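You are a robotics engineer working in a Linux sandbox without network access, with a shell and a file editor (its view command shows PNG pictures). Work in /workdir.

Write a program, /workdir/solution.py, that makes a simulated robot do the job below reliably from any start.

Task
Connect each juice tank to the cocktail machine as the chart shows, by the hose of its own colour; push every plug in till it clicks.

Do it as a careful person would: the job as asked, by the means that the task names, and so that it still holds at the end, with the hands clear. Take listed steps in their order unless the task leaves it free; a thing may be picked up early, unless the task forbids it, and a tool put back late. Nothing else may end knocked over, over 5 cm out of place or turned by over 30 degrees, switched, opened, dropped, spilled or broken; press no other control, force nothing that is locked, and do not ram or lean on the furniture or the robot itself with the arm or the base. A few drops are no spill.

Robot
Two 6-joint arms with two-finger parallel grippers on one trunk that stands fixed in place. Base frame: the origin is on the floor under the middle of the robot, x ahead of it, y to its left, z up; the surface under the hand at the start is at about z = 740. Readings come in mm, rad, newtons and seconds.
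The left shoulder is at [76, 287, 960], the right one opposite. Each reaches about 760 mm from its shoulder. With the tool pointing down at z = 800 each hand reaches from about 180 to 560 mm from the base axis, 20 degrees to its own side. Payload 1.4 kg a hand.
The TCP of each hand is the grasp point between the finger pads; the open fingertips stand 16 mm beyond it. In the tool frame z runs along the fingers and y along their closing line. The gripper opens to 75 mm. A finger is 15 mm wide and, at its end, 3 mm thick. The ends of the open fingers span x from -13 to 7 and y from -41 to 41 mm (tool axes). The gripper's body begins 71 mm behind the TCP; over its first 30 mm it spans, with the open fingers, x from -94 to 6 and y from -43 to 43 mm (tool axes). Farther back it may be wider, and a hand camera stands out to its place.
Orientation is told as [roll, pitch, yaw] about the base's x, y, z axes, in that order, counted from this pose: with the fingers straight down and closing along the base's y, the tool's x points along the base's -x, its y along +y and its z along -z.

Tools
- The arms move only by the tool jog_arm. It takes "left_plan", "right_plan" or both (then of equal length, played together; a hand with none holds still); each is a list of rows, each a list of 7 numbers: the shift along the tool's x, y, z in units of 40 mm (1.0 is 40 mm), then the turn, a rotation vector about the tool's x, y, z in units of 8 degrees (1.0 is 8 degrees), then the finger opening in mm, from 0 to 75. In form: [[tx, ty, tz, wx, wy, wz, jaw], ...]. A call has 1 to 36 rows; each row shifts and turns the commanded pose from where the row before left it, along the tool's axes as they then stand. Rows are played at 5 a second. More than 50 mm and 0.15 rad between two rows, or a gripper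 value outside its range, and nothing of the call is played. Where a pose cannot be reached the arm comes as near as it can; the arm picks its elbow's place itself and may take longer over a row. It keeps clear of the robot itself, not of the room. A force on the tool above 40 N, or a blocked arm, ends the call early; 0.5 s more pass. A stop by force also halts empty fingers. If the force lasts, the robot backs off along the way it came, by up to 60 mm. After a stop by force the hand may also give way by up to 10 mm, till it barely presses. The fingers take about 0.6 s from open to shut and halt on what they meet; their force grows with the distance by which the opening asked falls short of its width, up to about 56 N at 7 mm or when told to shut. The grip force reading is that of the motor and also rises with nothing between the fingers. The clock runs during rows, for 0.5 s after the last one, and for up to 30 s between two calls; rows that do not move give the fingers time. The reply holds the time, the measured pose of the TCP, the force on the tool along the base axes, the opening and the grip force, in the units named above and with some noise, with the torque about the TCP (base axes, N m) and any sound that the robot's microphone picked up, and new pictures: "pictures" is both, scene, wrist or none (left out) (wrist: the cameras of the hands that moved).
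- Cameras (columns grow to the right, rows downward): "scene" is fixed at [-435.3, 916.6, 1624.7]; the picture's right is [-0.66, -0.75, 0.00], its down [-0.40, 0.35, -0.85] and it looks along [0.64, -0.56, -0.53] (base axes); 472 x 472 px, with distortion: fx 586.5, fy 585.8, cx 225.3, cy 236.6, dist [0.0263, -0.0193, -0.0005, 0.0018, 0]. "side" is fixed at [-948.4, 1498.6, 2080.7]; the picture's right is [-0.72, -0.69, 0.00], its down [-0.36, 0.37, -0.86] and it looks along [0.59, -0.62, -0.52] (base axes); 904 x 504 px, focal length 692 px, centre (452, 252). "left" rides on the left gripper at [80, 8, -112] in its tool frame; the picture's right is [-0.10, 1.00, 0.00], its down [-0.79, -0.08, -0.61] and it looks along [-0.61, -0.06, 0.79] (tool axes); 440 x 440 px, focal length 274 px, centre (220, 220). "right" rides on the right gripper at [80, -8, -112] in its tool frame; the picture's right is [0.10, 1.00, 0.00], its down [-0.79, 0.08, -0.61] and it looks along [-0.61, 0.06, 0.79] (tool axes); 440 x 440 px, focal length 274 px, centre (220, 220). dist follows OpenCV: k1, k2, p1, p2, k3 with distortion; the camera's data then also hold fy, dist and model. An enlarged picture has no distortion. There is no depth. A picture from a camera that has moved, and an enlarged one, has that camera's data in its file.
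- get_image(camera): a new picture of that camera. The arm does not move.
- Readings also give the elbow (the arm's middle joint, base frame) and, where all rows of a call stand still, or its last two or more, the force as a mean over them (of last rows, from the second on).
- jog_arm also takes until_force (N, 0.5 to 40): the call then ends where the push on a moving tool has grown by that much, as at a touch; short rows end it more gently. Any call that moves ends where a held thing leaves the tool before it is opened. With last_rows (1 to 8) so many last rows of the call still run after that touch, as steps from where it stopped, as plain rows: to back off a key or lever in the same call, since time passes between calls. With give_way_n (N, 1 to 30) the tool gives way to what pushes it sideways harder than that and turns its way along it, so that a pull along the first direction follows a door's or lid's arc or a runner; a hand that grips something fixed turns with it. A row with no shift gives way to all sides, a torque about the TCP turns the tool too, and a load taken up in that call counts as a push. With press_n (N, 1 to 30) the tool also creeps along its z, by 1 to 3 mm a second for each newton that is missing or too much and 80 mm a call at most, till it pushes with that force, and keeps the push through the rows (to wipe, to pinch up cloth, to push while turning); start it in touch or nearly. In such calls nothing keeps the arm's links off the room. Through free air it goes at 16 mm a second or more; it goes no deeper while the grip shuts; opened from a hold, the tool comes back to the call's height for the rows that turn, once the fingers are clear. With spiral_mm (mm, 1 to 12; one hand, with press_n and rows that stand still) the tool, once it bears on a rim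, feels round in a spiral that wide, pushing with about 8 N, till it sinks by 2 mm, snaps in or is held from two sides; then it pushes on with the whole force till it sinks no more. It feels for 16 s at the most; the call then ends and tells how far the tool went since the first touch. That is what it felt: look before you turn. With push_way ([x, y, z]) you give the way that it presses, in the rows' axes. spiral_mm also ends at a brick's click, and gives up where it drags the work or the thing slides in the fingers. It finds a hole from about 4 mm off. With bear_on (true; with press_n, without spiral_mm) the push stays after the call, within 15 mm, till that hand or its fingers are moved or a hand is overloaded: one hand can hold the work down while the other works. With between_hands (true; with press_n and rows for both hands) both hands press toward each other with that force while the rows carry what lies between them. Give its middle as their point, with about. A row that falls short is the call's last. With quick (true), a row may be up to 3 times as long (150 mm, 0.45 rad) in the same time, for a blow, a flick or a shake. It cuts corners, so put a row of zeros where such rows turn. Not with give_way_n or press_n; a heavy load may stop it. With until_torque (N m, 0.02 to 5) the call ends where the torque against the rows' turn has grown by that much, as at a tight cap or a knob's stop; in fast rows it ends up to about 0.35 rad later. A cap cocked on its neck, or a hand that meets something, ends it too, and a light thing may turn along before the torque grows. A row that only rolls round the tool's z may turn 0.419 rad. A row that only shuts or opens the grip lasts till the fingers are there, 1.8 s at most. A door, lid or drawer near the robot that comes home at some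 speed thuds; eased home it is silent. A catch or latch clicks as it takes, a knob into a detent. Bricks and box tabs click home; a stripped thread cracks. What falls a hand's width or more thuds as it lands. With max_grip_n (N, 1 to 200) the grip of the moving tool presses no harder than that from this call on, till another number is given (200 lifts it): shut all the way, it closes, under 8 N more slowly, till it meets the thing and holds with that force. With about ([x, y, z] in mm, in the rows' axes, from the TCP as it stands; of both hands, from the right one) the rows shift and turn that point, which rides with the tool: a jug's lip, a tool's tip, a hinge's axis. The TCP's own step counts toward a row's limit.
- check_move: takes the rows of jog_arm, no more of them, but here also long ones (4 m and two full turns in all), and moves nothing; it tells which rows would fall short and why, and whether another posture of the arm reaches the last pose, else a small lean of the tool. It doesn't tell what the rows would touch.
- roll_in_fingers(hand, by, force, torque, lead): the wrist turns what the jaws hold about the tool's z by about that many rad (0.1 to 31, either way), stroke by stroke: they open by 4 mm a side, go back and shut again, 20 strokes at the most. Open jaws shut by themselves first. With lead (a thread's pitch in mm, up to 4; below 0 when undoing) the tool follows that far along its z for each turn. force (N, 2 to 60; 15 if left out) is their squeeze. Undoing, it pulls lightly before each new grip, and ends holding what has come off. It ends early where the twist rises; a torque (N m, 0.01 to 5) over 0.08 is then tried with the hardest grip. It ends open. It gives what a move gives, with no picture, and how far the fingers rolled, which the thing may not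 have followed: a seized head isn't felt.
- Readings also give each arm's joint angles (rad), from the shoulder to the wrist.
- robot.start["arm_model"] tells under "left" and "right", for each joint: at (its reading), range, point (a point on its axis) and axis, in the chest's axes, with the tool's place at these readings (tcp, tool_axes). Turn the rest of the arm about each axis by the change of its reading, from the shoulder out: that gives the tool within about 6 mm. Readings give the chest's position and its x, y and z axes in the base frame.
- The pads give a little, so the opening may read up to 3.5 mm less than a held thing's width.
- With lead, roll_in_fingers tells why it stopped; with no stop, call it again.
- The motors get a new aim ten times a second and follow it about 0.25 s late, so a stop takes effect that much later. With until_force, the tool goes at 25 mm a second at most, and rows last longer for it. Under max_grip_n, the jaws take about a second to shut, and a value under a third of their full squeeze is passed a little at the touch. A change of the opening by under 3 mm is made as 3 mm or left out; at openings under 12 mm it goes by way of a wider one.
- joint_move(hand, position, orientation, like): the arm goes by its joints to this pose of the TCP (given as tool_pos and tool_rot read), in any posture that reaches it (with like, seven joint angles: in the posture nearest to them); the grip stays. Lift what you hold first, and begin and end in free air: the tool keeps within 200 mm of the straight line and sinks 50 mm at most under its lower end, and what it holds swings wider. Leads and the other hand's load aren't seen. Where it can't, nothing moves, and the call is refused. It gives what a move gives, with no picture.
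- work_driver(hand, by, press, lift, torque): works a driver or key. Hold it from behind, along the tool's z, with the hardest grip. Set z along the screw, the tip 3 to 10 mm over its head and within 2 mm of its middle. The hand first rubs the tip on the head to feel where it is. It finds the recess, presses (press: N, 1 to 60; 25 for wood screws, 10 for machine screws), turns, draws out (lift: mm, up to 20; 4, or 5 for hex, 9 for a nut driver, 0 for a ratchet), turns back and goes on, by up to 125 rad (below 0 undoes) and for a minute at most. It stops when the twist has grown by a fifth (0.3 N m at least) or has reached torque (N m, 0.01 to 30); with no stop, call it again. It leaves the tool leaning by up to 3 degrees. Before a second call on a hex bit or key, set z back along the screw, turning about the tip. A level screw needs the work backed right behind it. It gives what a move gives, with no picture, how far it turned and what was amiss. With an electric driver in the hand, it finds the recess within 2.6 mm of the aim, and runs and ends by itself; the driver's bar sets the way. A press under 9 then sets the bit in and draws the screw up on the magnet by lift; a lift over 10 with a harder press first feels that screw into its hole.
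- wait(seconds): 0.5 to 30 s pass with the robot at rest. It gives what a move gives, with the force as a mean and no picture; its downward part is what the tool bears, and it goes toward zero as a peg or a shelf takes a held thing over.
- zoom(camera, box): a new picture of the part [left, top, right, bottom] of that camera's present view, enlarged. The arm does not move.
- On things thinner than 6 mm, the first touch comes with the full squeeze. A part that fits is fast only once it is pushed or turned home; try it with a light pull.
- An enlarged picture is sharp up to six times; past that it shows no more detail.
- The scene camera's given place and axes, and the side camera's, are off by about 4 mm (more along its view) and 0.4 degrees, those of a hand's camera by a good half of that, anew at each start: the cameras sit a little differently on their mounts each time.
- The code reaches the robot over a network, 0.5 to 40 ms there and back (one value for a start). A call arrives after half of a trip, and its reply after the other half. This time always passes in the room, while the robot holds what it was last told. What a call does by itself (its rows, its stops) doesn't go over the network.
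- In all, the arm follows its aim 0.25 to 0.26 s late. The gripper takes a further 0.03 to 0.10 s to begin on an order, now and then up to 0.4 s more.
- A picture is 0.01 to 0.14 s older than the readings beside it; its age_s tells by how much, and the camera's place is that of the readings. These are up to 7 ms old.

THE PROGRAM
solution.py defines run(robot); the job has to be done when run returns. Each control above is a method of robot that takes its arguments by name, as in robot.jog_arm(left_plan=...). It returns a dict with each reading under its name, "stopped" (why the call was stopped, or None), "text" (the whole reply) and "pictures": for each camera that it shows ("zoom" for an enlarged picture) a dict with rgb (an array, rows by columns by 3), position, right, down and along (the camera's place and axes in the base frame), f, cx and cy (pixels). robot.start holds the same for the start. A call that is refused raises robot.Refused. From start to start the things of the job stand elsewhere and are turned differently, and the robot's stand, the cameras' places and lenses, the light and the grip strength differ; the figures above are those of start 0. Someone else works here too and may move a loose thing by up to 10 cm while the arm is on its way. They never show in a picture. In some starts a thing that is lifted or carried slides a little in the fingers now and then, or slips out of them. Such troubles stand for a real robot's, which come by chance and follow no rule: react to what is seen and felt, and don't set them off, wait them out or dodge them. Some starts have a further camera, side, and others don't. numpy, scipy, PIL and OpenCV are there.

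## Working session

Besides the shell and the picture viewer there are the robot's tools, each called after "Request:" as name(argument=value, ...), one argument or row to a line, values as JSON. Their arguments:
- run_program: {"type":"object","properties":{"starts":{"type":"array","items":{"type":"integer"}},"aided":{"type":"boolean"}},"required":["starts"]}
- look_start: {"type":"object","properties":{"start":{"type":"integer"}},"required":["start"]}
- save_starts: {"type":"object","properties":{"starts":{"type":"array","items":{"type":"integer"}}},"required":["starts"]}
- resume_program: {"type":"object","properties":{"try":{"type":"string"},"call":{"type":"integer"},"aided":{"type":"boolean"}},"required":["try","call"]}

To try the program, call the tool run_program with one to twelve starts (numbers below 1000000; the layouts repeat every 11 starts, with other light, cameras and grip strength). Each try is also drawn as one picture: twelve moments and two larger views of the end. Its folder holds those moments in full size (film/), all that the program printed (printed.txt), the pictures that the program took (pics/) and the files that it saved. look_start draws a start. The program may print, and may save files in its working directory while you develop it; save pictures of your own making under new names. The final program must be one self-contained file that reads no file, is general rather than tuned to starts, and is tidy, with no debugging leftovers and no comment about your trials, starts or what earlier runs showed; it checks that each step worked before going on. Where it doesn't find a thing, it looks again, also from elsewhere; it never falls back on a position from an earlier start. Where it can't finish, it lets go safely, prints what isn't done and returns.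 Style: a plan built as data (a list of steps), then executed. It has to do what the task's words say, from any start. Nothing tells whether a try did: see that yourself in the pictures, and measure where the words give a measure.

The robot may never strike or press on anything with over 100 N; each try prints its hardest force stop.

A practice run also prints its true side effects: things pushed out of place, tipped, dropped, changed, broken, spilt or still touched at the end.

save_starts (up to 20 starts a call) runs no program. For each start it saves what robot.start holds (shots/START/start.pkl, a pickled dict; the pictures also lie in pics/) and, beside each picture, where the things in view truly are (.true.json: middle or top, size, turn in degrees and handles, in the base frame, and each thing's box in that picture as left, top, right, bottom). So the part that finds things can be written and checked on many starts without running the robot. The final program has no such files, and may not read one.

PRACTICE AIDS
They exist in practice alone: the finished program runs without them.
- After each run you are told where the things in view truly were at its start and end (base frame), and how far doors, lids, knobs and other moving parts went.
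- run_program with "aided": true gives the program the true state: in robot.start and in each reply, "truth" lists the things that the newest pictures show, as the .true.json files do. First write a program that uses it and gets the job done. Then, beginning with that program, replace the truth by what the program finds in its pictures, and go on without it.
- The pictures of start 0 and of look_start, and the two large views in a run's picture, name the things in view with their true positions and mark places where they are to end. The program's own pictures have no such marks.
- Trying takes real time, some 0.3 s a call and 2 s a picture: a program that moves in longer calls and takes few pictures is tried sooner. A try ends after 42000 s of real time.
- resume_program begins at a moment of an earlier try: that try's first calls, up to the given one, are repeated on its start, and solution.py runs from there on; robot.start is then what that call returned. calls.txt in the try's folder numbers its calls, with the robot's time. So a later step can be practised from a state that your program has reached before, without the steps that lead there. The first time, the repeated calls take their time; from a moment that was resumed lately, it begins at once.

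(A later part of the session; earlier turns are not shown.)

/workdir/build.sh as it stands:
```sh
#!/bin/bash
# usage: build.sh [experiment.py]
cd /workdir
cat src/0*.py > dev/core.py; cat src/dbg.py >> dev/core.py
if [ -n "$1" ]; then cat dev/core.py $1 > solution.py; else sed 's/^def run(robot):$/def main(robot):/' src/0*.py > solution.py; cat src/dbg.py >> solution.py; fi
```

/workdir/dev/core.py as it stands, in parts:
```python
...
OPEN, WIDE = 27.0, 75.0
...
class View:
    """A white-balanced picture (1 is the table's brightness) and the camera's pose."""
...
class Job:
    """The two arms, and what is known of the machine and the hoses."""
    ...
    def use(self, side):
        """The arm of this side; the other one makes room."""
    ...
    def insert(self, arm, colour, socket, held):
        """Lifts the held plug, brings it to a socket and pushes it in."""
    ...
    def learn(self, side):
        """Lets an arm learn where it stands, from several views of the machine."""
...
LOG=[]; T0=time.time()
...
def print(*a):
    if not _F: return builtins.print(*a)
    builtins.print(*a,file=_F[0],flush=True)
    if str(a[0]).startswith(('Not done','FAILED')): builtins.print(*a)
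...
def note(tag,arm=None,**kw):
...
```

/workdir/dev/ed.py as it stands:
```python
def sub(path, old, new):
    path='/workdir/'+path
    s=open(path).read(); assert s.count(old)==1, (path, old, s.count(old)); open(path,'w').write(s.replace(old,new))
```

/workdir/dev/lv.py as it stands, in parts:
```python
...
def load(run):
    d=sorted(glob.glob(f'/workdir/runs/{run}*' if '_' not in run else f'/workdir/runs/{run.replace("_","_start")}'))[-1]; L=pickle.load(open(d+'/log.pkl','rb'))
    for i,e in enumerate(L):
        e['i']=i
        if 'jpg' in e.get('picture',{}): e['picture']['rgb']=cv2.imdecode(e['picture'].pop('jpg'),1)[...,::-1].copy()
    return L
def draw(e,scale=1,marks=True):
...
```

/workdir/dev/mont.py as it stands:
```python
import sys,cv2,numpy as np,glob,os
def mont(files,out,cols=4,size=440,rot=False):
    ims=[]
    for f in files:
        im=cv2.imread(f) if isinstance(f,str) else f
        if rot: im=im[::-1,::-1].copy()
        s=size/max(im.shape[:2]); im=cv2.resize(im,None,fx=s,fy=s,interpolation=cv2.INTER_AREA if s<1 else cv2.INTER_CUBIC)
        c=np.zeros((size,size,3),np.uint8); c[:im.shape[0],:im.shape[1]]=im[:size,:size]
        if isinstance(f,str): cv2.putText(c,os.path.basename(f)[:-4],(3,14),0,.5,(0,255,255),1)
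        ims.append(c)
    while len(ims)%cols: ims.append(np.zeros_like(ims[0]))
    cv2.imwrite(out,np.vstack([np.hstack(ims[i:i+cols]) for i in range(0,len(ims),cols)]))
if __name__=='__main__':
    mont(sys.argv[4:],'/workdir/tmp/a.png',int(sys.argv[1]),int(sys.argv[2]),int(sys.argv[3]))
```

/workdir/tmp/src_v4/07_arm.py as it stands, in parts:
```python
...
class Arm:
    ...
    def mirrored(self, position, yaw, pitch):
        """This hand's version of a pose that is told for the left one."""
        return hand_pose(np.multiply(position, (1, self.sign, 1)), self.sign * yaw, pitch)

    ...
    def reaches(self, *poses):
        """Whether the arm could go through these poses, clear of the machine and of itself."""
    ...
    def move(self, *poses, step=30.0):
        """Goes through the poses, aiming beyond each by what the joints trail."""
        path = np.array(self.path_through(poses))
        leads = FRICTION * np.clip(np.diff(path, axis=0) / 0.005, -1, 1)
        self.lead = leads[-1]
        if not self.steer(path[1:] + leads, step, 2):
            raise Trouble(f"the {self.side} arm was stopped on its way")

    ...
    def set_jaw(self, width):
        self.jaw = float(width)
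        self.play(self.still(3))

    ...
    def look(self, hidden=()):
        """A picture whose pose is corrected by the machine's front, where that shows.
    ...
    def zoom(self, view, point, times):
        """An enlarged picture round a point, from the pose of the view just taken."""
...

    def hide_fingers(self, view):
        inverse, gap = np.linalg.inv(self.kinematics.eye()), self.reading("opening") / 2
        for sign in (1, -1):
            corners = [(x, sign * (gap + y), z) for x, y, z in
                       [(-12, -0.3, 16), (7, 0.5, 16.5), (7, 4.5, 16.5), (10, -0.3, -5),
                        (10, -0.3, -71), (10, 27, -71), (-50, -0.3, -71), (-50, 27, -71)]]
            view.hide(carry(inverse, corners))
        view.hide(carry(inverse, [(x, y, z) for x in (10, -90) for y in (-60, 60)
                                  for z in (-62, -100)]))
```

View /workdir/tmp/a.png

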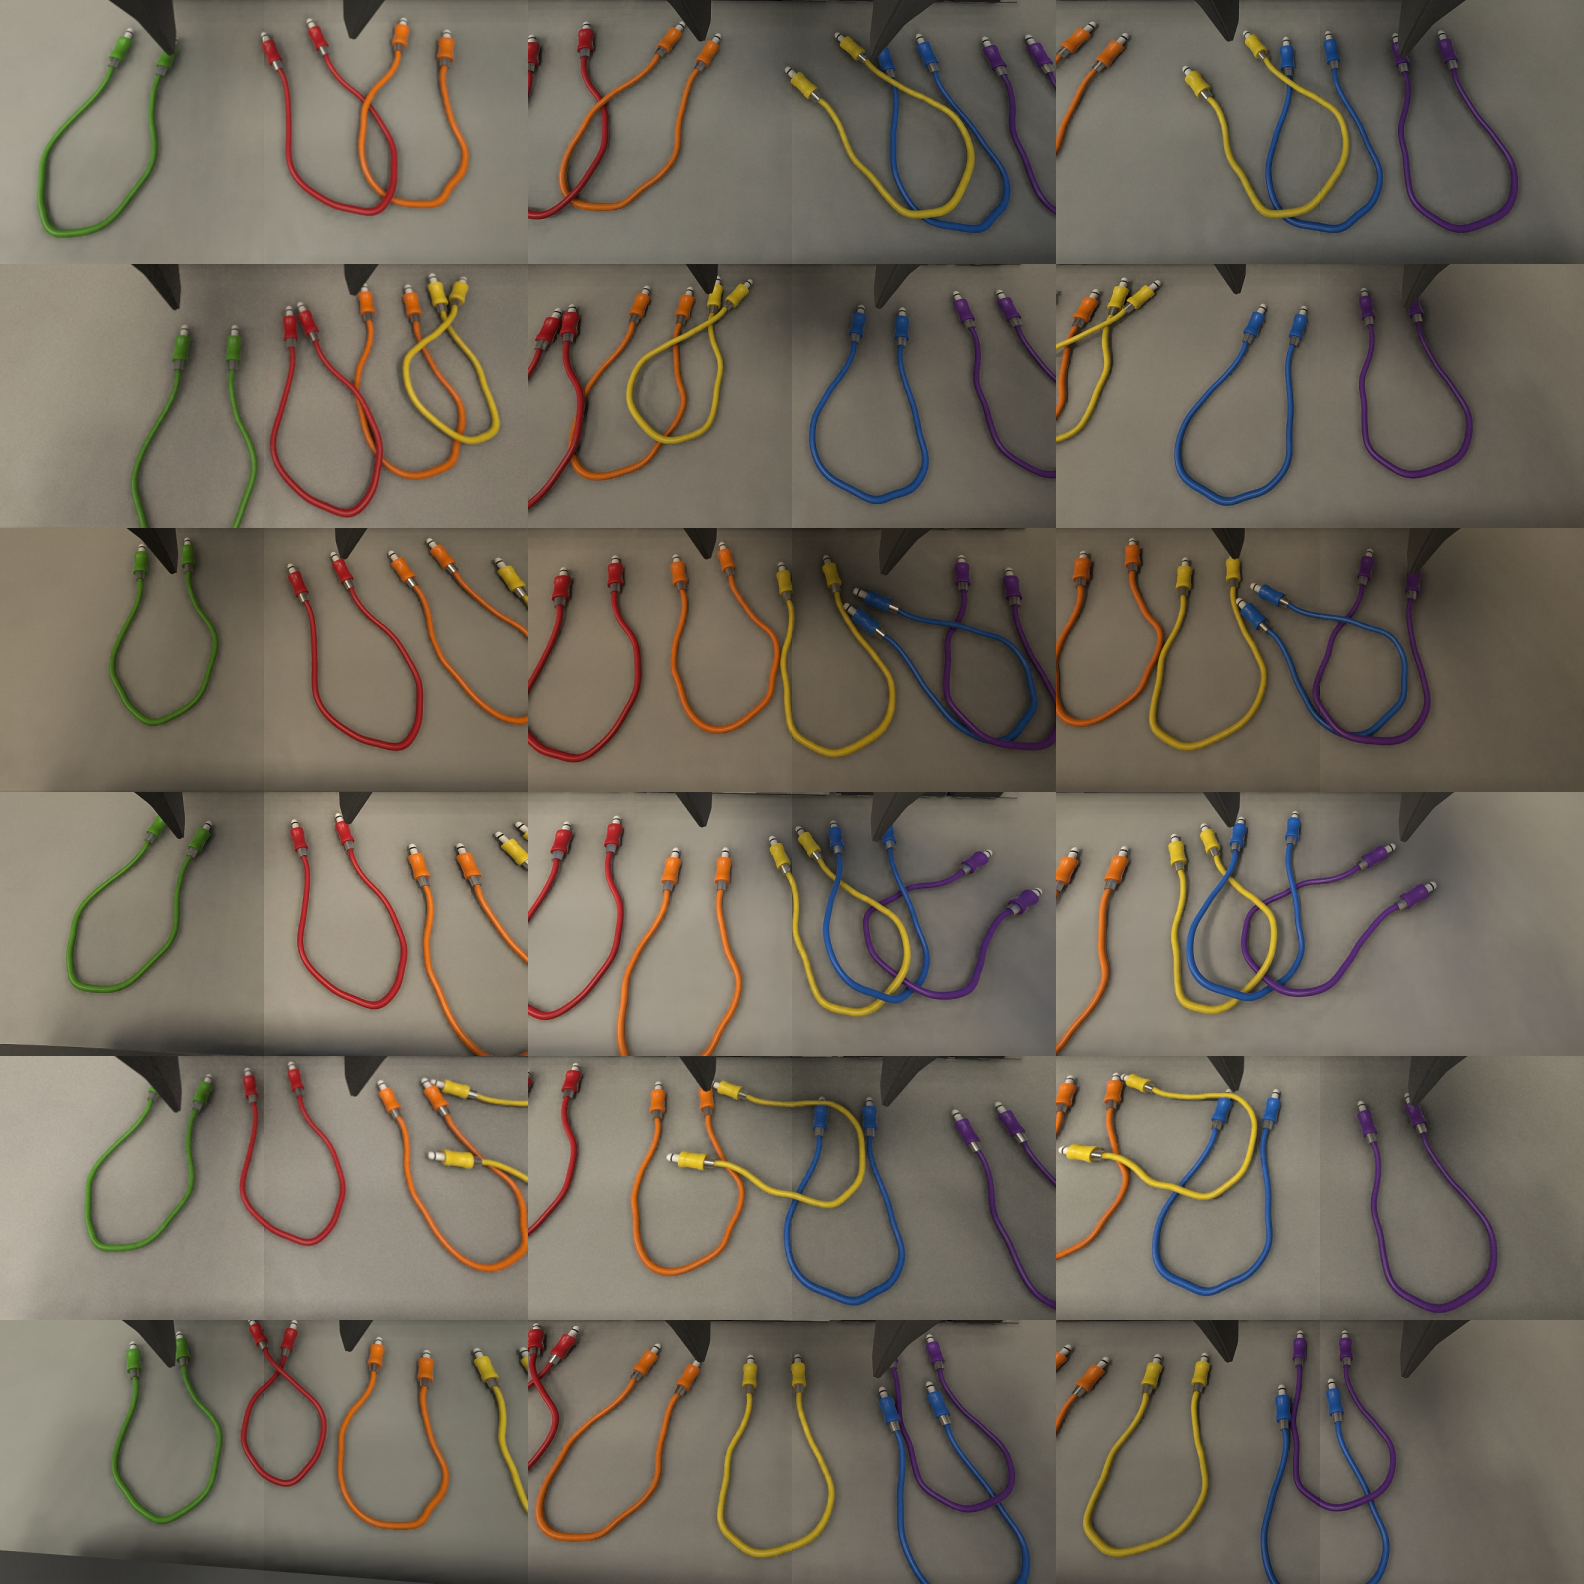

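```bash
cd /workdir && grep STEP runs/018_start0/dbg.txt | cut -c1-60 | head -30 | tr '\n' ';' | sed "s/STEP //g; s/'//g"; cat dev/e6.py | head -30; python3 - <<'E'
import sys,re
sys.path.insert(0,'/workdir/dev')
from lv import *
ims=[]
for s in (0,5,9,10):
    t=open(f'/workdir/runs/018_start{s}/dbg.txt').read(); L=load(f'018_{s}')
    for pat in ["connect \['red', 1\]","connect \['orange', 2\]","connect \['purple', 8\]","connect \['blue', 10\]"]:
        m=re.search(pat+r'.*call (\d+)',t)
        P=[e for e in L if e['tag']=='look' and e['n']>int(m[1])]
        im=draw(P[1],380/440,0); ims.append(im)
mont(ims,'/workdir/tmp/a.png',4,380)
E
```

```text
learn [right] call 1;learn [left] call 22;read_chart [] call 43;clear [green, 212] call 46;clear [red, 138] call 49;clear [yellow, 52] call 52;connect [orange, 6] call 58;clear [orange, 52, 999] call 100;connect [red, 5] call 106;clear [red, 142, 999] call 144;clear [orange, 52, 82] call 147;connect [green, 3] call 210;connect [green, 0] call 250;connect [red, 1] call 288;connect [orange, 2] call 338;connect [yellow, 4] call 416;clear [purple, 295] call 487;clear [blue, 220] call 493;connect [yellow, 9] call 530;connect [blue, 7] call 569;clear [blue, 142, 999] call 606;connect [purple, 8] call 609;connect [purple, 11] call 651;connect [blue, 10] call 687;connect [purple, 11] call 756;connect [blue, 10] call 760;connect [yellow, 9] call 764;connect [purple, 8] call 768;connect [blue, 7] call 772;connect [orange, 6] call 776;def main(robot):
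    a=Arm(robot,'left'); b=Arm(robot,'right')
    b.move(hand_pose((-170,-330,240),0,25))
    a.move(hand_pose((-90,200,150),0,43))
    def row(A,B):
        p=between(A,B); return np.r_[p[:3]/40,np.degrees(p[3:])/8,30].tolist()
    def chk(pos,yaw,pitch):
        T=hand_pose(np.add(pos,(0,0,740)),yaw,pitch)
        r=robot.check_move(left_plan=[row(a.aim,T)])
        return r
    print(chk((400,200,20),0,43)); print(chk((250,200,120),0,43))
    res={}
    for y in (-100,0,100,300,450):
      for yaw in (0,-45,45,-85,85):
        line=[]
        for z in (20,60,100,150,220):
            lo,hi=180,440; why=''
            r=chk((hi,y,z),yaw,43)
            if 'short' in r['text'] or 'out of reach' in r['text']: line.append('X'); res[y,yaw,z]=r['text']; continue
            for _ in range(5):
                m=(lo+hi)/2; r=chk((m,y,z),yaw,43)
                if 'short' in r['text'] or 'out of reach' in r['text']: lo=m; why=r['text']
                else: hi=m
            line.append(round(hi)); res[y,yaw,z]=why
        print(y,yaw,line)
    note('res',res=res)<stdin>:7: SyntaxWarning: invalid escape sequence '\['
<stdin>:7: SyntaxWarning: invalid escape sequence '\['
<stdin>:7: SyntaxWarning: invalid escape sequence '\['
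<stdin>:7: SyntaxWarning: invalid escape sequence '\['
```

View /workdir/tmp/a.png

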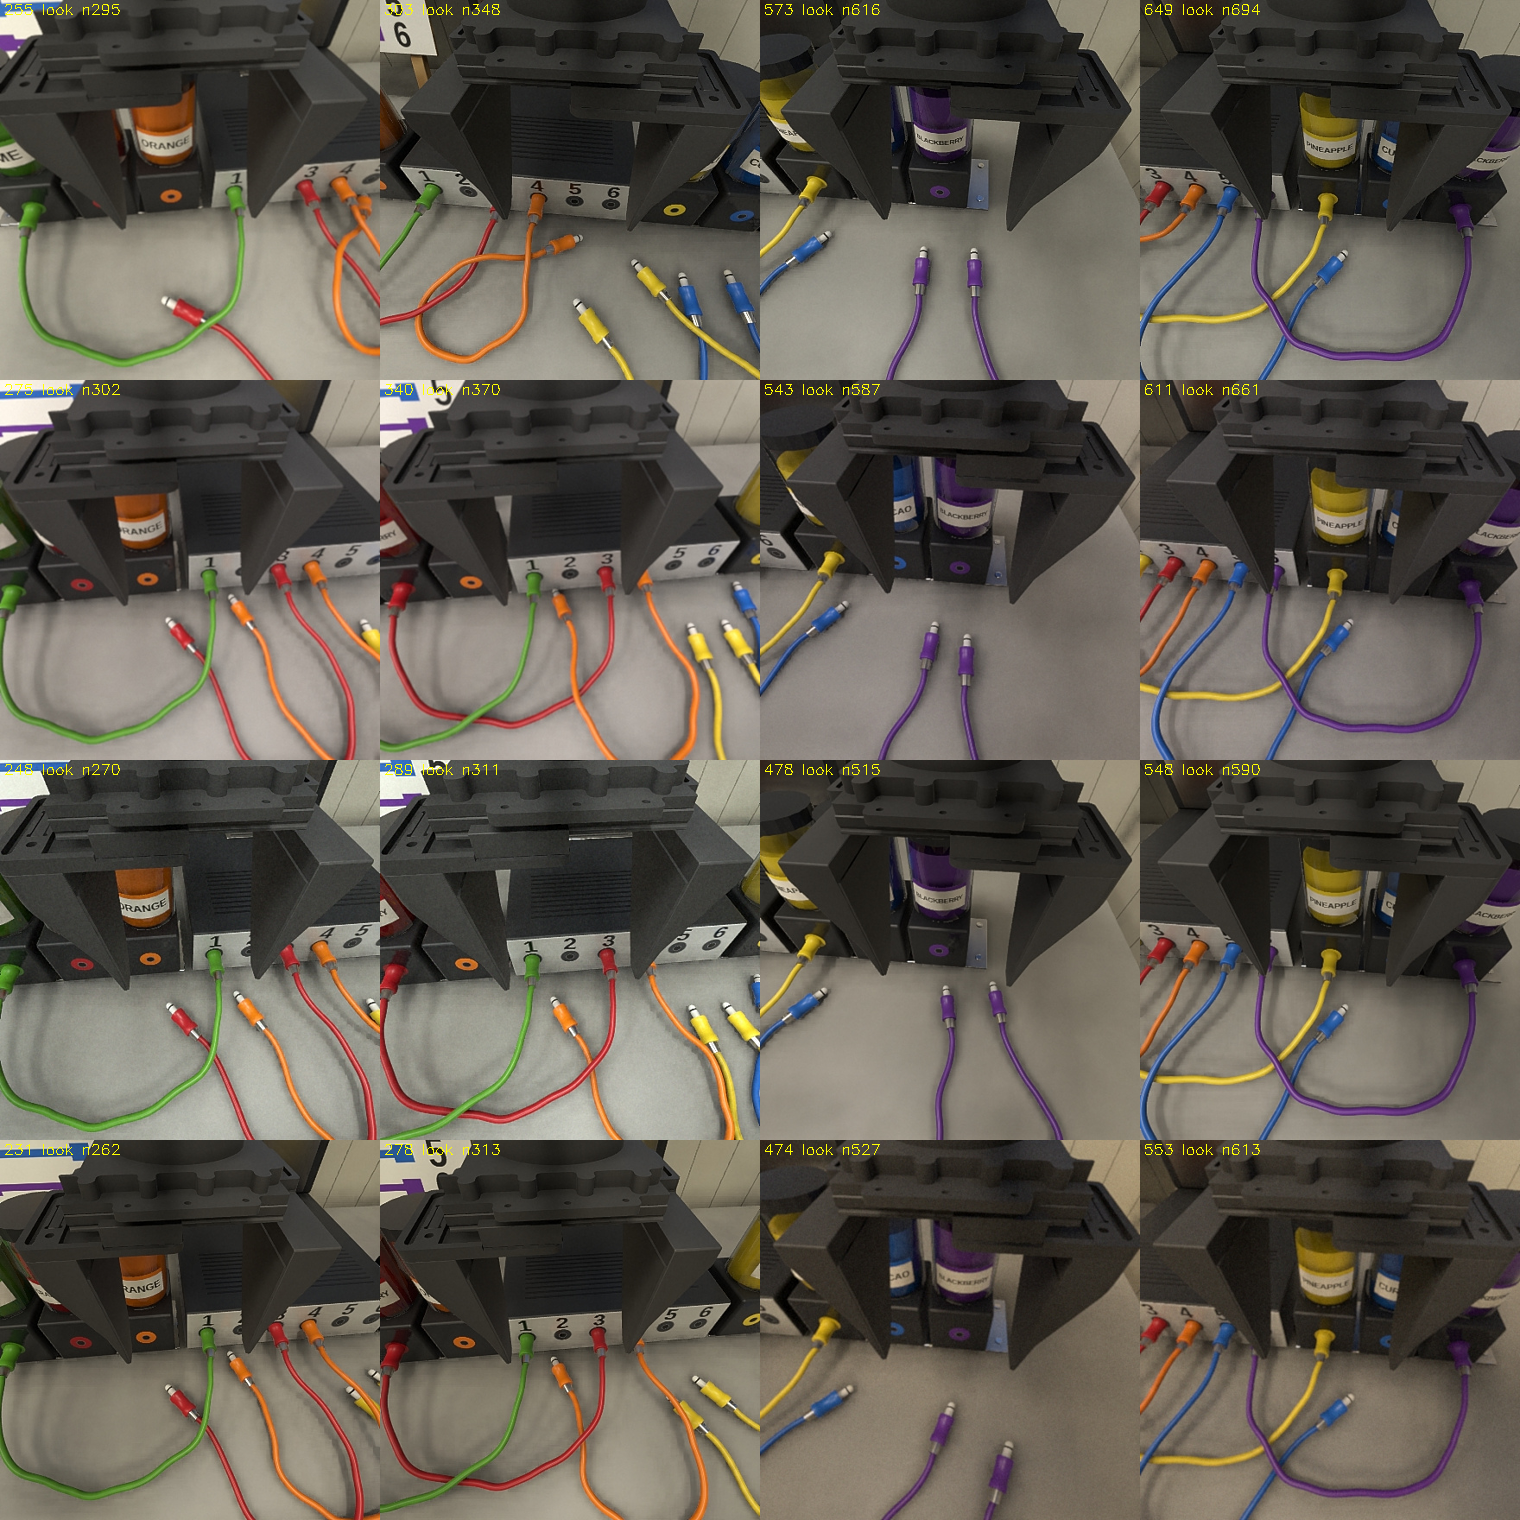

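```bash
cd /workdir && python3 - <<'E'
import sys
sys.path.insert(0,'dev')
from ed import sub
sub('src/07_arm.py','''    def hide_fingers(self, view):''','''    def panorama(self, view):
        """The table's half of the view just taken, enlarged; the fingers step aside for each strip."""
        strips = []
        for left, right, jaw in [(0, 3, 0), (3, 5, WIDE), (5, 8, 0)]:
            self.set_jaw(jaw)
            box = (view.size * [[left, 0], [right, 4]] // 8).ravel().tolist()
            strips.append(self.robot.zoom(camera=self.side, box=box)["pictures"]["zoom"])
        picture = strips[0] | {"rgb": np.hstack([strip["rgb"] for strip in strips])}
        note("panorama", self, view=View(picture, view.white, view.pose), picture=picture, strips=[(s["rgb"].shape, s["f"], s["cx"], s["cy"]) for s in strips])  # DBG
        return View(picture, view.white, view.pose)

    def hide_fingers(self, view):''')
E
cat > dev/e7.py <<'E'
def main(robot):
    job=Job(robot); job.learn('right'); job.learn('left')
    for side,y in [('left',250),('right',50),('right',270)]:
        arm=job.use(side); arm.jaw=WIDE
        for p in [((-205,y,255),6,-4),((-205,y+20,255),6,-4),((-205,y+20,245),6,-4),((-205,y+20,255),6,0)]:
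            ok=arm.reaches(arm.mirrored(*p)); print(side,p,ok)
            if ok: break
        arm.move(arm.mirrored(*p)); v=job.look(arm); arm.panorama(v); print(v.located,LOG[-1]['strips'])
E
./build.sh dev/e7.py
```

```text
(no output)
```

Request:
run_program(
  starts=[2],
  aided=true,
)

```text
start 2: the program ran to its end; ended at 78 s after 75 calls; force stops 0; side effects: none; picture: runs/022_start2/film.png
truly, at the start (base frame, mm): green hose middle [250.0, 377.0, 747.0]; green hose plug middle [349.0, 350.0, 751.0], turned 85.0 degrees; green hose plug middle [340.0, 314.0, 749.0], turned 47.0 degrees; red hose middle [282.0, 221.0, 744.0]; red hose plug middle [391.0, 261.0, 748.0], turned -86.0 degrees; red hose plug middle [398.0, 201.0, 748.0], turned -84.0 degrees; orange hose middle [290.0, 88.0, 744.0]; orange hose plug middle [407.0, 84.0, 748.0], turned -107.0 degrees; orange hose plug middle [390.0, 27.0, 748.0], turned -107.0 degrees; yellow hose middle [258.0, -47.0, 744.0]; yellow hose plug middle [370.0, -81.0, 748.0], turned -93.0 degrees; yellow hose plug middle [373.0, -22.0, 748.0], turned -93.0 degrees; blue hose middle [268.0, -178.0, 744.0]; blue hose plug middle [367.0, -242.0, 748.0], turned -108.0 degrees; blue hose plug middle [385.0, -185.0, 748.0], turned -108.0 degrees; purple hose middle [291.0, -418.0, 744.0]
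truly, at the end (base frame, mm): green hose middle [250.0, 377.0, 747.0]; green hose plug middle [349.0, 350.0, 751.0], turned 85.0 degrees; green hose plug middle [340.0, 314.0, 749.0], turned 47.0 degrees; red hose middle [282.0, 221.0, 744.0]; red hose plug middle [391.0, 261.0, 748.0], turned -86.0 degrees; red hose plug middle [398.0, 201.0, 748.0], turned -84.0 degrees; orange hose middle [290.0, 88.0, 744.0]; orange hose plug middle [407.0, 84.0, 748.0], turned -107.0 degrees; orange hose plug middle [390.0, 27.0, 748.0], turned -107.0 degrees; yellow hose middle [258.0, -47.0, 744.0]; yellow hose plug middle [370.0, -81.0, 748.0], turned -93.0 degrees; yellow hose plug middle [373.0, -22.0, 748.0], turned -93.0 degrees; blue hose middle [268.0, -178.0, 744.0]; blue hose plug middle [367.0, -242.0, 748.0], turned -108.0 degrees; blue hose plug middle [385.0, -185.0, 748.0], turned -108.0 degrees; purple hose middle [291.0, -418.0, 744.0]
```

```bash
cd /workdir && cut -c1-260 runs/022_start2/dbg.txt; cat > dev/t20.py <<'E'
import sys,time
sys.path.insert(0,'/workdir/dev')
from lv import load
from core import *
def surveys(run):
    out=[]
    for e in load(run):
        if e['tag']=='panorama': v=View(e['picture'],e['white'],e['cam']); v.n=e['n']; out.append(v)
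    return out
E
python3 - <<'E'
import sys
sys.path.insert(0,'/workdir/dev')
from t20 import *
cv2.imwrite('/workdir/tmp/a.png',np.hstack([cv2.resize(v.raw[::-1,::-1,::-1],None,fx=.6,fy=.6,interpolation=cv2.INTER_AREA) for v in surveys('022_2')]))
E
```

```text
  mount [-0.71 -0.37 -6.91] [ 0.05 -0.6  -0.05  0.58]
  mount [ 0.24  1.26 -0.37] [-0.   -0.02  0.    0.02]
left ((-205, 250, 255), 6, -4) True
True [((440, 440, 3), 547.6, 440.0, 440.0), ((440, 440, 3), 547.6, 220.0, 440.0), ((440, 440, 3), 547.6, 0.0, 440.0)]
right ((-205, 50, 255), 6, -4) True
True [((440, 440, 3), 547.6, 440.0, 440.0), ((440, 440, 3), 547.6, 220.0, 440.0), ((440, 440, 3), 547.6, 0.0, 440.0)]
right ((-205, 270, 255), 6, -4) True
True [((440, 440, 3), 547.6, 440.0, 440.0), ((440, 440, 3), 547.6, 220.0, 440.0), ((440, 440, 3), 547.6, 0.0, 440.0)]
wall 116
```

View /workdir/tmp/a.png

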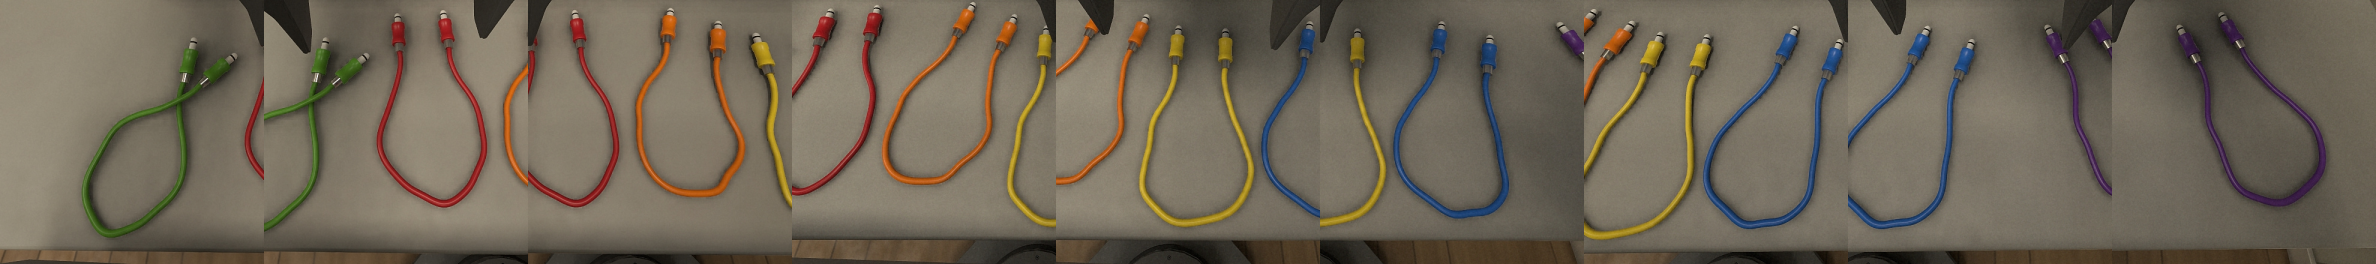

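```bash
cd /workdir && python3 - <<'E'
import sys,re
sys.path.insert(0,'dev')
from ed import sub
s=open('src/07_arm.py').read()
a=s.index('    def panorama'); b=s.index('    def hide_fingers')
s=s[:a]+'''    def panorama(self, view):
        """The table's half of the view just taken, enlarged; the fingers step aside for each strip."""
        half, zooms = int(view.size[0]) // 2, []
        for left, jaw in [(0, 0), (half, 0), (half // 2, WIDE)]:
            self.set_jaw(jaw)
            reply = self.robot.zoom(camera=self.side, box=[left, 0, left + half, half])
            zooms.append(reply["pictures"]["zoom"])
        left, right, middle = (np.array_split(zoom["rgb"], 4, axis=1) for zoom in zooms)
        picture = zooms[0] | {"rgb": np.hstack(left[:3] + middle[1:3] + right[1:])}
        note("panorama", self, view=View(picture, view.white, view.pose), picture=picture)  # DBG
        return View(picture, view.white, view.pose)

'''+s[b:]
open('src/07_arm.py','w').write(s)
E
cat > dev/e7.py <<'E'
def main(robot):
    job=Job(robot); job.learn('right'); job.learn('left')
    for side,y in [('left',250),('right',50),('right',270)]:
        arm=job.use(side); arm.jaw=WIDE
        arm.move(arm.mirrored((-205,y,255),6,0)); v=job.look(arm); arm.panorama(v); print(v.located)
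E
./build.sh dev/e7.py
```

```text
(no output)
```

Request:
run_program(
  starts=[2,5,7,9,10],
)

```text
start 2: the program ran to its end; ended at 76 s after 72 calls; force stops 0; side effects: none; picture: runs/023_start2/film.png
truly, at the start (base frame, mm): green hose middle [250.0, 377.0, 747.0]; green hose plug middle [349.0, 350.0, 751.0], turned 85.0 degrees; green hose plug middle [340.0, 314.0, 749.0], turned 47.0 degrees; red hose middle [282.0, 221.0, 744.0]; red hose plug middle [391.0, 261.0, 748.0], turned -86.0 degrees; red hose plug middle [398.0, 201.0, 748.0], turned -84.0 degrees; orange hose middle [290.0, 88.0, 744.0]; orange hose plug middle [407.0, 84.0, 748.0], turned -107.0 degrees; orange hose plug middle [390.0, 27.0, 748.0], turned -107.0 degrees; yellow hose middle [258.0, -47.0, 744.0]; yellow hose plug middle [370.0, -81.0, 748.0], turned -93.0 degrees; yellow hose plug middle [373.0, -22.0, 748.0], turned -93.0 degrees; blue hose middle [268.0, -178.0, 744.0]; blue hose plug middle [367.0, -242.0, 748.0], turned -108.0 degrees; blue hose plug middle [385.0, -185.0, 748.0], turned -108.0 degrees; purple hose middle [291.0, -418.0, 744.0]
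truly, at the end (base frame, mm): green hose middle [250.0, 377.0, 747.0]; green hose plug middle [349.0, 350.0, 751.0], turned 85.0 degrees; green hose plug middle [340.0, 314.0, 749.0], turned 47.0 degrees; red hose middle [282.0, 221.0, 744.0]; red hose plug middle [391.0, 261.0, 748.0], turned -86.0 degrees; red hose plug middle [398.0, 201.0, 748.0], turned -84.0 degrees; orange hose middle [290.0, 88.0, 744.0]; orange hose plug middle [407.0, 84.0, 748.0], turned -107.0 degrees; orange hose plug middle [390.0, 27.0, 748.0], turned -107.0 degrees; yellow hose middle [258.0, -47.0, 744.0]; yellow hose plug middle [370.0, -81.0, 748.0], turned -93.0 degrees; yellow hose plug middle [373.0, -22.0, 748.0], turned -93.0 degrees; blue hose middle [268.0, -178.0, 744.0]; blue hose plug middle [367.0, -242.0, 748.0], turned -108.0 degrees; blue hose plug middle [385.0, -185.0, 748.0], turned -108.0 degrees; purple hose middle [291.0, -418.0, 744.0]

start 5: the program ran to its end; ended at 77 s after 72 calls; force stops 0; side effects: none; picture: runs/023_start5/film.png
truly, at the start (base frame, mm): green hose middle [288.0, 340.0, 744.0]; green hose plug middle [400.0, 375.0, 748.0], turned -87.0 degrees; green hose plug middle [402.0, 316.0, 748.0], turned -87.0 degrees; red hose middle [301.0, 218.0, 746.0]; red hose plug middle [413.0, 268.0, 748.0], turned -78.0 degrees; red hose plug middle [412.0, 214.0, 749.0], turned -76.0 degrees; orange hose middle [297.0, 127.0, 747.0]; orange hose plug middle [411.0, 119.0, 748.0], turned -108.0 degrees; orange hose plug middle [402.0, 73.0, 748.0], turned -105.0 degrees; yellow hose middle [260.0, -11.0, 744.0]; yellow hose plug middle [357.0, -78.0, 748.0], turned -110.0 degrees; yellow hose plug middle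 [377.0, -21.0, 748.0], turned -110.0 degrees; blue hose middle [298.0, -201.0, 744.0]; blue hose plug middle [403.0, -252.0, 748.0], turned -101.0 degrees; blue hose plug middle [415.0, -194.0, 748.0], turned -101.0 degrees; purple hose middle [254.0, -324.0, 744.0]
truly, at the end (base frame, mm): green hose middle [288.0, 340.0, 744.0]; green hose plug middle [400.0, 375.0, 748.0], turned -87.0 degrees; green hose plug middle [402.0, 316.0, 748.0], turned -87.0 degrees; red hose middle [301.0, 218.0, 746.0]; red hose plug middle [413.0, 268.0, 748.0], turned -78.0 degrees; red hose plug middle [412.0, 214.0, 749.0], turned -76.0 degrees; orange hose middle [297.0, 127.0, 747.0]; orange hose plug middle [411.0, 119.0, 748.0], turned -108.0 degrees; orange hose plug middle [402.0, 73.0, 748.0], turned -105.0 degrees; yellow hose middle [260.0, -11.0, 744.0]; yellow hose plug middle [357.0, -78.0, 748.0], turned -110.0 degrees; yellow hose plug middle [377.0, -21.0, 748.0], turned -110.0 degrees; blue hose middle [298.0, -201.0, 744.0]; blue hose plug middle [403.0, -252.0, 748.0], turned -101.0 degrees; blue hose plug middle [415.0, -194.0, 748.0], turned -101.0 degrees; purple hose middle [254.0, -324.0, 744.0]

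start 7: the program ran to its end; ended at 76 s after 72 calls; force stops 0; side effects: none; picture: runs/023_start7/film.png
truly, at the start (base frame, mm): green hose middle [243.0, 422.0, 744.0]; green hose plug middle [349.0, 373.0, 748.0], turned -129.0 degrees; green hose plug middle [312.0, 328.0, 748.0], turned -129.0 degrees; red hose middle [327.0, 254.0, 744.0]; red hose plug middle [443.0, 272.0, 748.0], turned -96.0 degrees; red hose plug middle [437.0, 213.0, 748.0], turned -96.0 degrees; orange hose middle [256.0, 79.0, 744.0]; orange hose plug middle [362.0, 131.0, 748.0], turned -79.0 degrees; orange hose plug middle [373.0, 73.0, 748.0], turned -79.0 degrees; yellow hose middle [313.0, -108.0, 744.0]; yellow hose plug middle [436.0, -106.0, 748.0], turned -60.0 degrees; yellow hose plug middle [406.0, -54.0, 748.0], turned -60.0 degrees; blue hose middle [251.0, -202.0, 744.0]; blue hose plug middle [364.0, -236.0, 749.0], turned -92.0 degrees; blue hose plug middle [364.0, -169.0, 748.0], turned -88.0 degrees; purple hose middle [282.0, -260.0, 746.0]
truly, at the end (base frame, mm): green hose middle [243.0, 422.0, 744.0]; green hose plug middle [349.0, 373.0, 748.0], turned -129.0 degrees; green hose plug middle [312.0, 328.0, 748.0], turned -129.0 degrees; red hose middle [327.0, 254.0, 744.0]; red hose plug middle [443.0, 272.0, 748.0], turned -96.0 degrees; red hose plug middle [437.0, 213.0, 748.0], turned -96.0 degrees; orange hose middle [256.0, 79.0, 744.0]; orange hose plug middle [362.0, 131.0, 748.0], turned -79.0 degrees; orange hose plug middle [373.0, 73.0, 748.0], turned -79.0 degrees; yellow hose middle [313.0, -108.0, 744.0]; yellow hose plug middle [436.0, -106.0, 748.0], turned -60.0 degrees; yellow hose plug middle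 [406.0, -54.0, 748.0], turned -60.0 degrees; blue hose middle [251.0, -202.0, 744.0]; blue hose plug middle [364.0, -236.0, 749.0], turned -92.0 degrees; blue hose plug middle [364.0, -169.0, 748.0], turned -88.0 degrees; purple hose middle [282.0, -260.0, 746.0]

start 9: the program ran to its end; ended at 79 s after 72 calls; force stops 0; side effects: none; picture: runs/023_start9/film.png
truly, at the start (base frame, mm): green hose middle [297.0, 311.0, 744.0]; green hose plug middle [396.0, 375.0, 748.0], turned -71.0 degrees; green hose plug middle [414.0, 318.0, 748.0], turned -73.0 degrees; red hose middle [305.0, 216.0, 747.0]; red hose plug middle [413.0, 192.0, 748.0], turned -117.0 degrees; red hose plug middle [408.0, 171.0, 748.0], turned -100.0 degrees; orange hose middle [253.0, 73.0, 744.0]; orange hose plug middle [370.0, 83.0, 748.0], turned -100.0 degrees; orange hose plug middle [360.0, 24.0, 748.0], turned -100.0 degrees; yellow hose middle [252.0, -139.0, 746.0]; yellow hose plug middle [363.0, -151.0, 749.0], turned -81.0 degrees; yellow hose plug middle [365.0, -106.0, 748.0], turned -88.0 degrees; blue hose middle [278.0, -180.0, 744.0]; blue hose plug middle [367.0, -253.0, 748.0], turned -112.0 degrees; blue hose plug middle [396.0, -200.0, 748.0], turned -115.0 degrees; purple hose middle [276.0, -448.0, 744.0]
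truly, at the end (base frame, mm): green hose middle [297.0, 311.0, 744.0]; green hose plug middle [396.0, 375.0, 748.0], turned -71.0 degrees; green hose plug middle [414.0, 318.0, 748.0], turned -73.0 degrees; red hose middle [305.0, 216.0, 747.0]; red hose plug middle [413.0, 192.0, 748.0], turned -117.0 degrees; red hose plug middle [408.0, 171.0, 748.0], turned -100.0 degrees; orange hose middle [253.0, 73.0, 744.0]; orange hose plug middle [370.0, 83.0, 748.0], turned -100.0 degrees; orange hose plug middle [360.0, 24.0, 748.0], turned -100.0 degrees; yellow hose middle [252.0, -139.0, 746.0]; yellow hose plug middle [363.0, -151.0, 749.0], turned -81.0 degrees; yellow hose plug middle [365.0, -106.0, 748.0], turned -88.0 degrees; blue hose middle [278.0, -180.0, 744.0]; blue hose plug middle [367.0, -253.0, 748.0], turned -112.0 degrees; blue hose plug middle [396.0, -200.0, 748.0], turned -115.0 degrees; purple hose middle [276.0, -448.0, 744.0]

start 10: the program ran to its end; ended at 76 s after 72 calls; force stops 0; side effects: none; picture: runs/023_start10/film.png
truly, at the start (base frame, mm): green hose middle [300.0, 393.0, 744.0]; green hose plug middle [416.0, 376.0, 748.0], turned -113.0 degrees; green hose plug middle [392.0, 321.0, 748.0], turned -113.0 degrees; red hose middle [305.0, 185.0, 744.0]; red hose plug middle [395.0, 261.0, 748.0], turned -65.0 degrees; red hose plug middle [421.0, 206.0, 748.0], turned -66.0 degrees; orange hose middle [322.0, 67.0, 747.0]; orange hose plug middle [429.0, 106.0, 748.0], turned 117.0 degrees; orange hose plug middle [419.0, 58.0, 751.0], turned 75.0 degrees; yellow hose middle [295.0, -136.0, 744.0]; yellow hose plug middle [402.0, -98.0, 748.0], turned -56.0 degrees; yellow hose plug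 middle [382.0, -55.0, 748.0], turned -60.0 degrees; blue hose middle [292.0, -243.0, 749.0]; blue hose plug middle [411.0, -237.0, 749.0], turned -73.0 degrees; blue hose plug middle [397.0, -189.0, 748.0], turned -78.0 degrees; purple hose middle [237.0, -279.0, 744.0]
truly, at the end (base frame, mm): green hose middle [300.0, 393.0, 744.0]; green hose plug middle [416.0, 376.0, 748.0], turned -113.0 degrees; green hose plug middle [392.0, 321.0, 748.0], turned -113.0 degrees; red hose middle [305.0, 185.0, 744.0]; red hose plug middle [395.0, 261.0, 748.0], turned -65.0 degrees; red hose plug middle [421.0, 206.0, 748.0], turned -66.0 degrees; orange hose middle [322.0, 67.0, 747.0]; orange hose plug middle [429.0, 106.0, 748.0], turned 117.0 degrees; orange hose plug middle [419.0, 58.0, 751.0], turned 75.0 degrees; yellow hose middle [295.0, -136.0, 744.0]; yellow hose plug middle [402.0, -98.0, 748.0], turned -56.0 degrees; yellow hose plug middle [382.0, -55.0, 748.0], turned -60.0 degrees; blue hose middle [292.0, -243.0, 749.0]; blue hose plug middle [411.0, -237.0, 749.0], turned -73.0 degrees; blue hose plug middle [397.0, -189.0, 748.0], turned -78.0 degrees; purple hose middle [237.0, -279.0, 744.0]
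```

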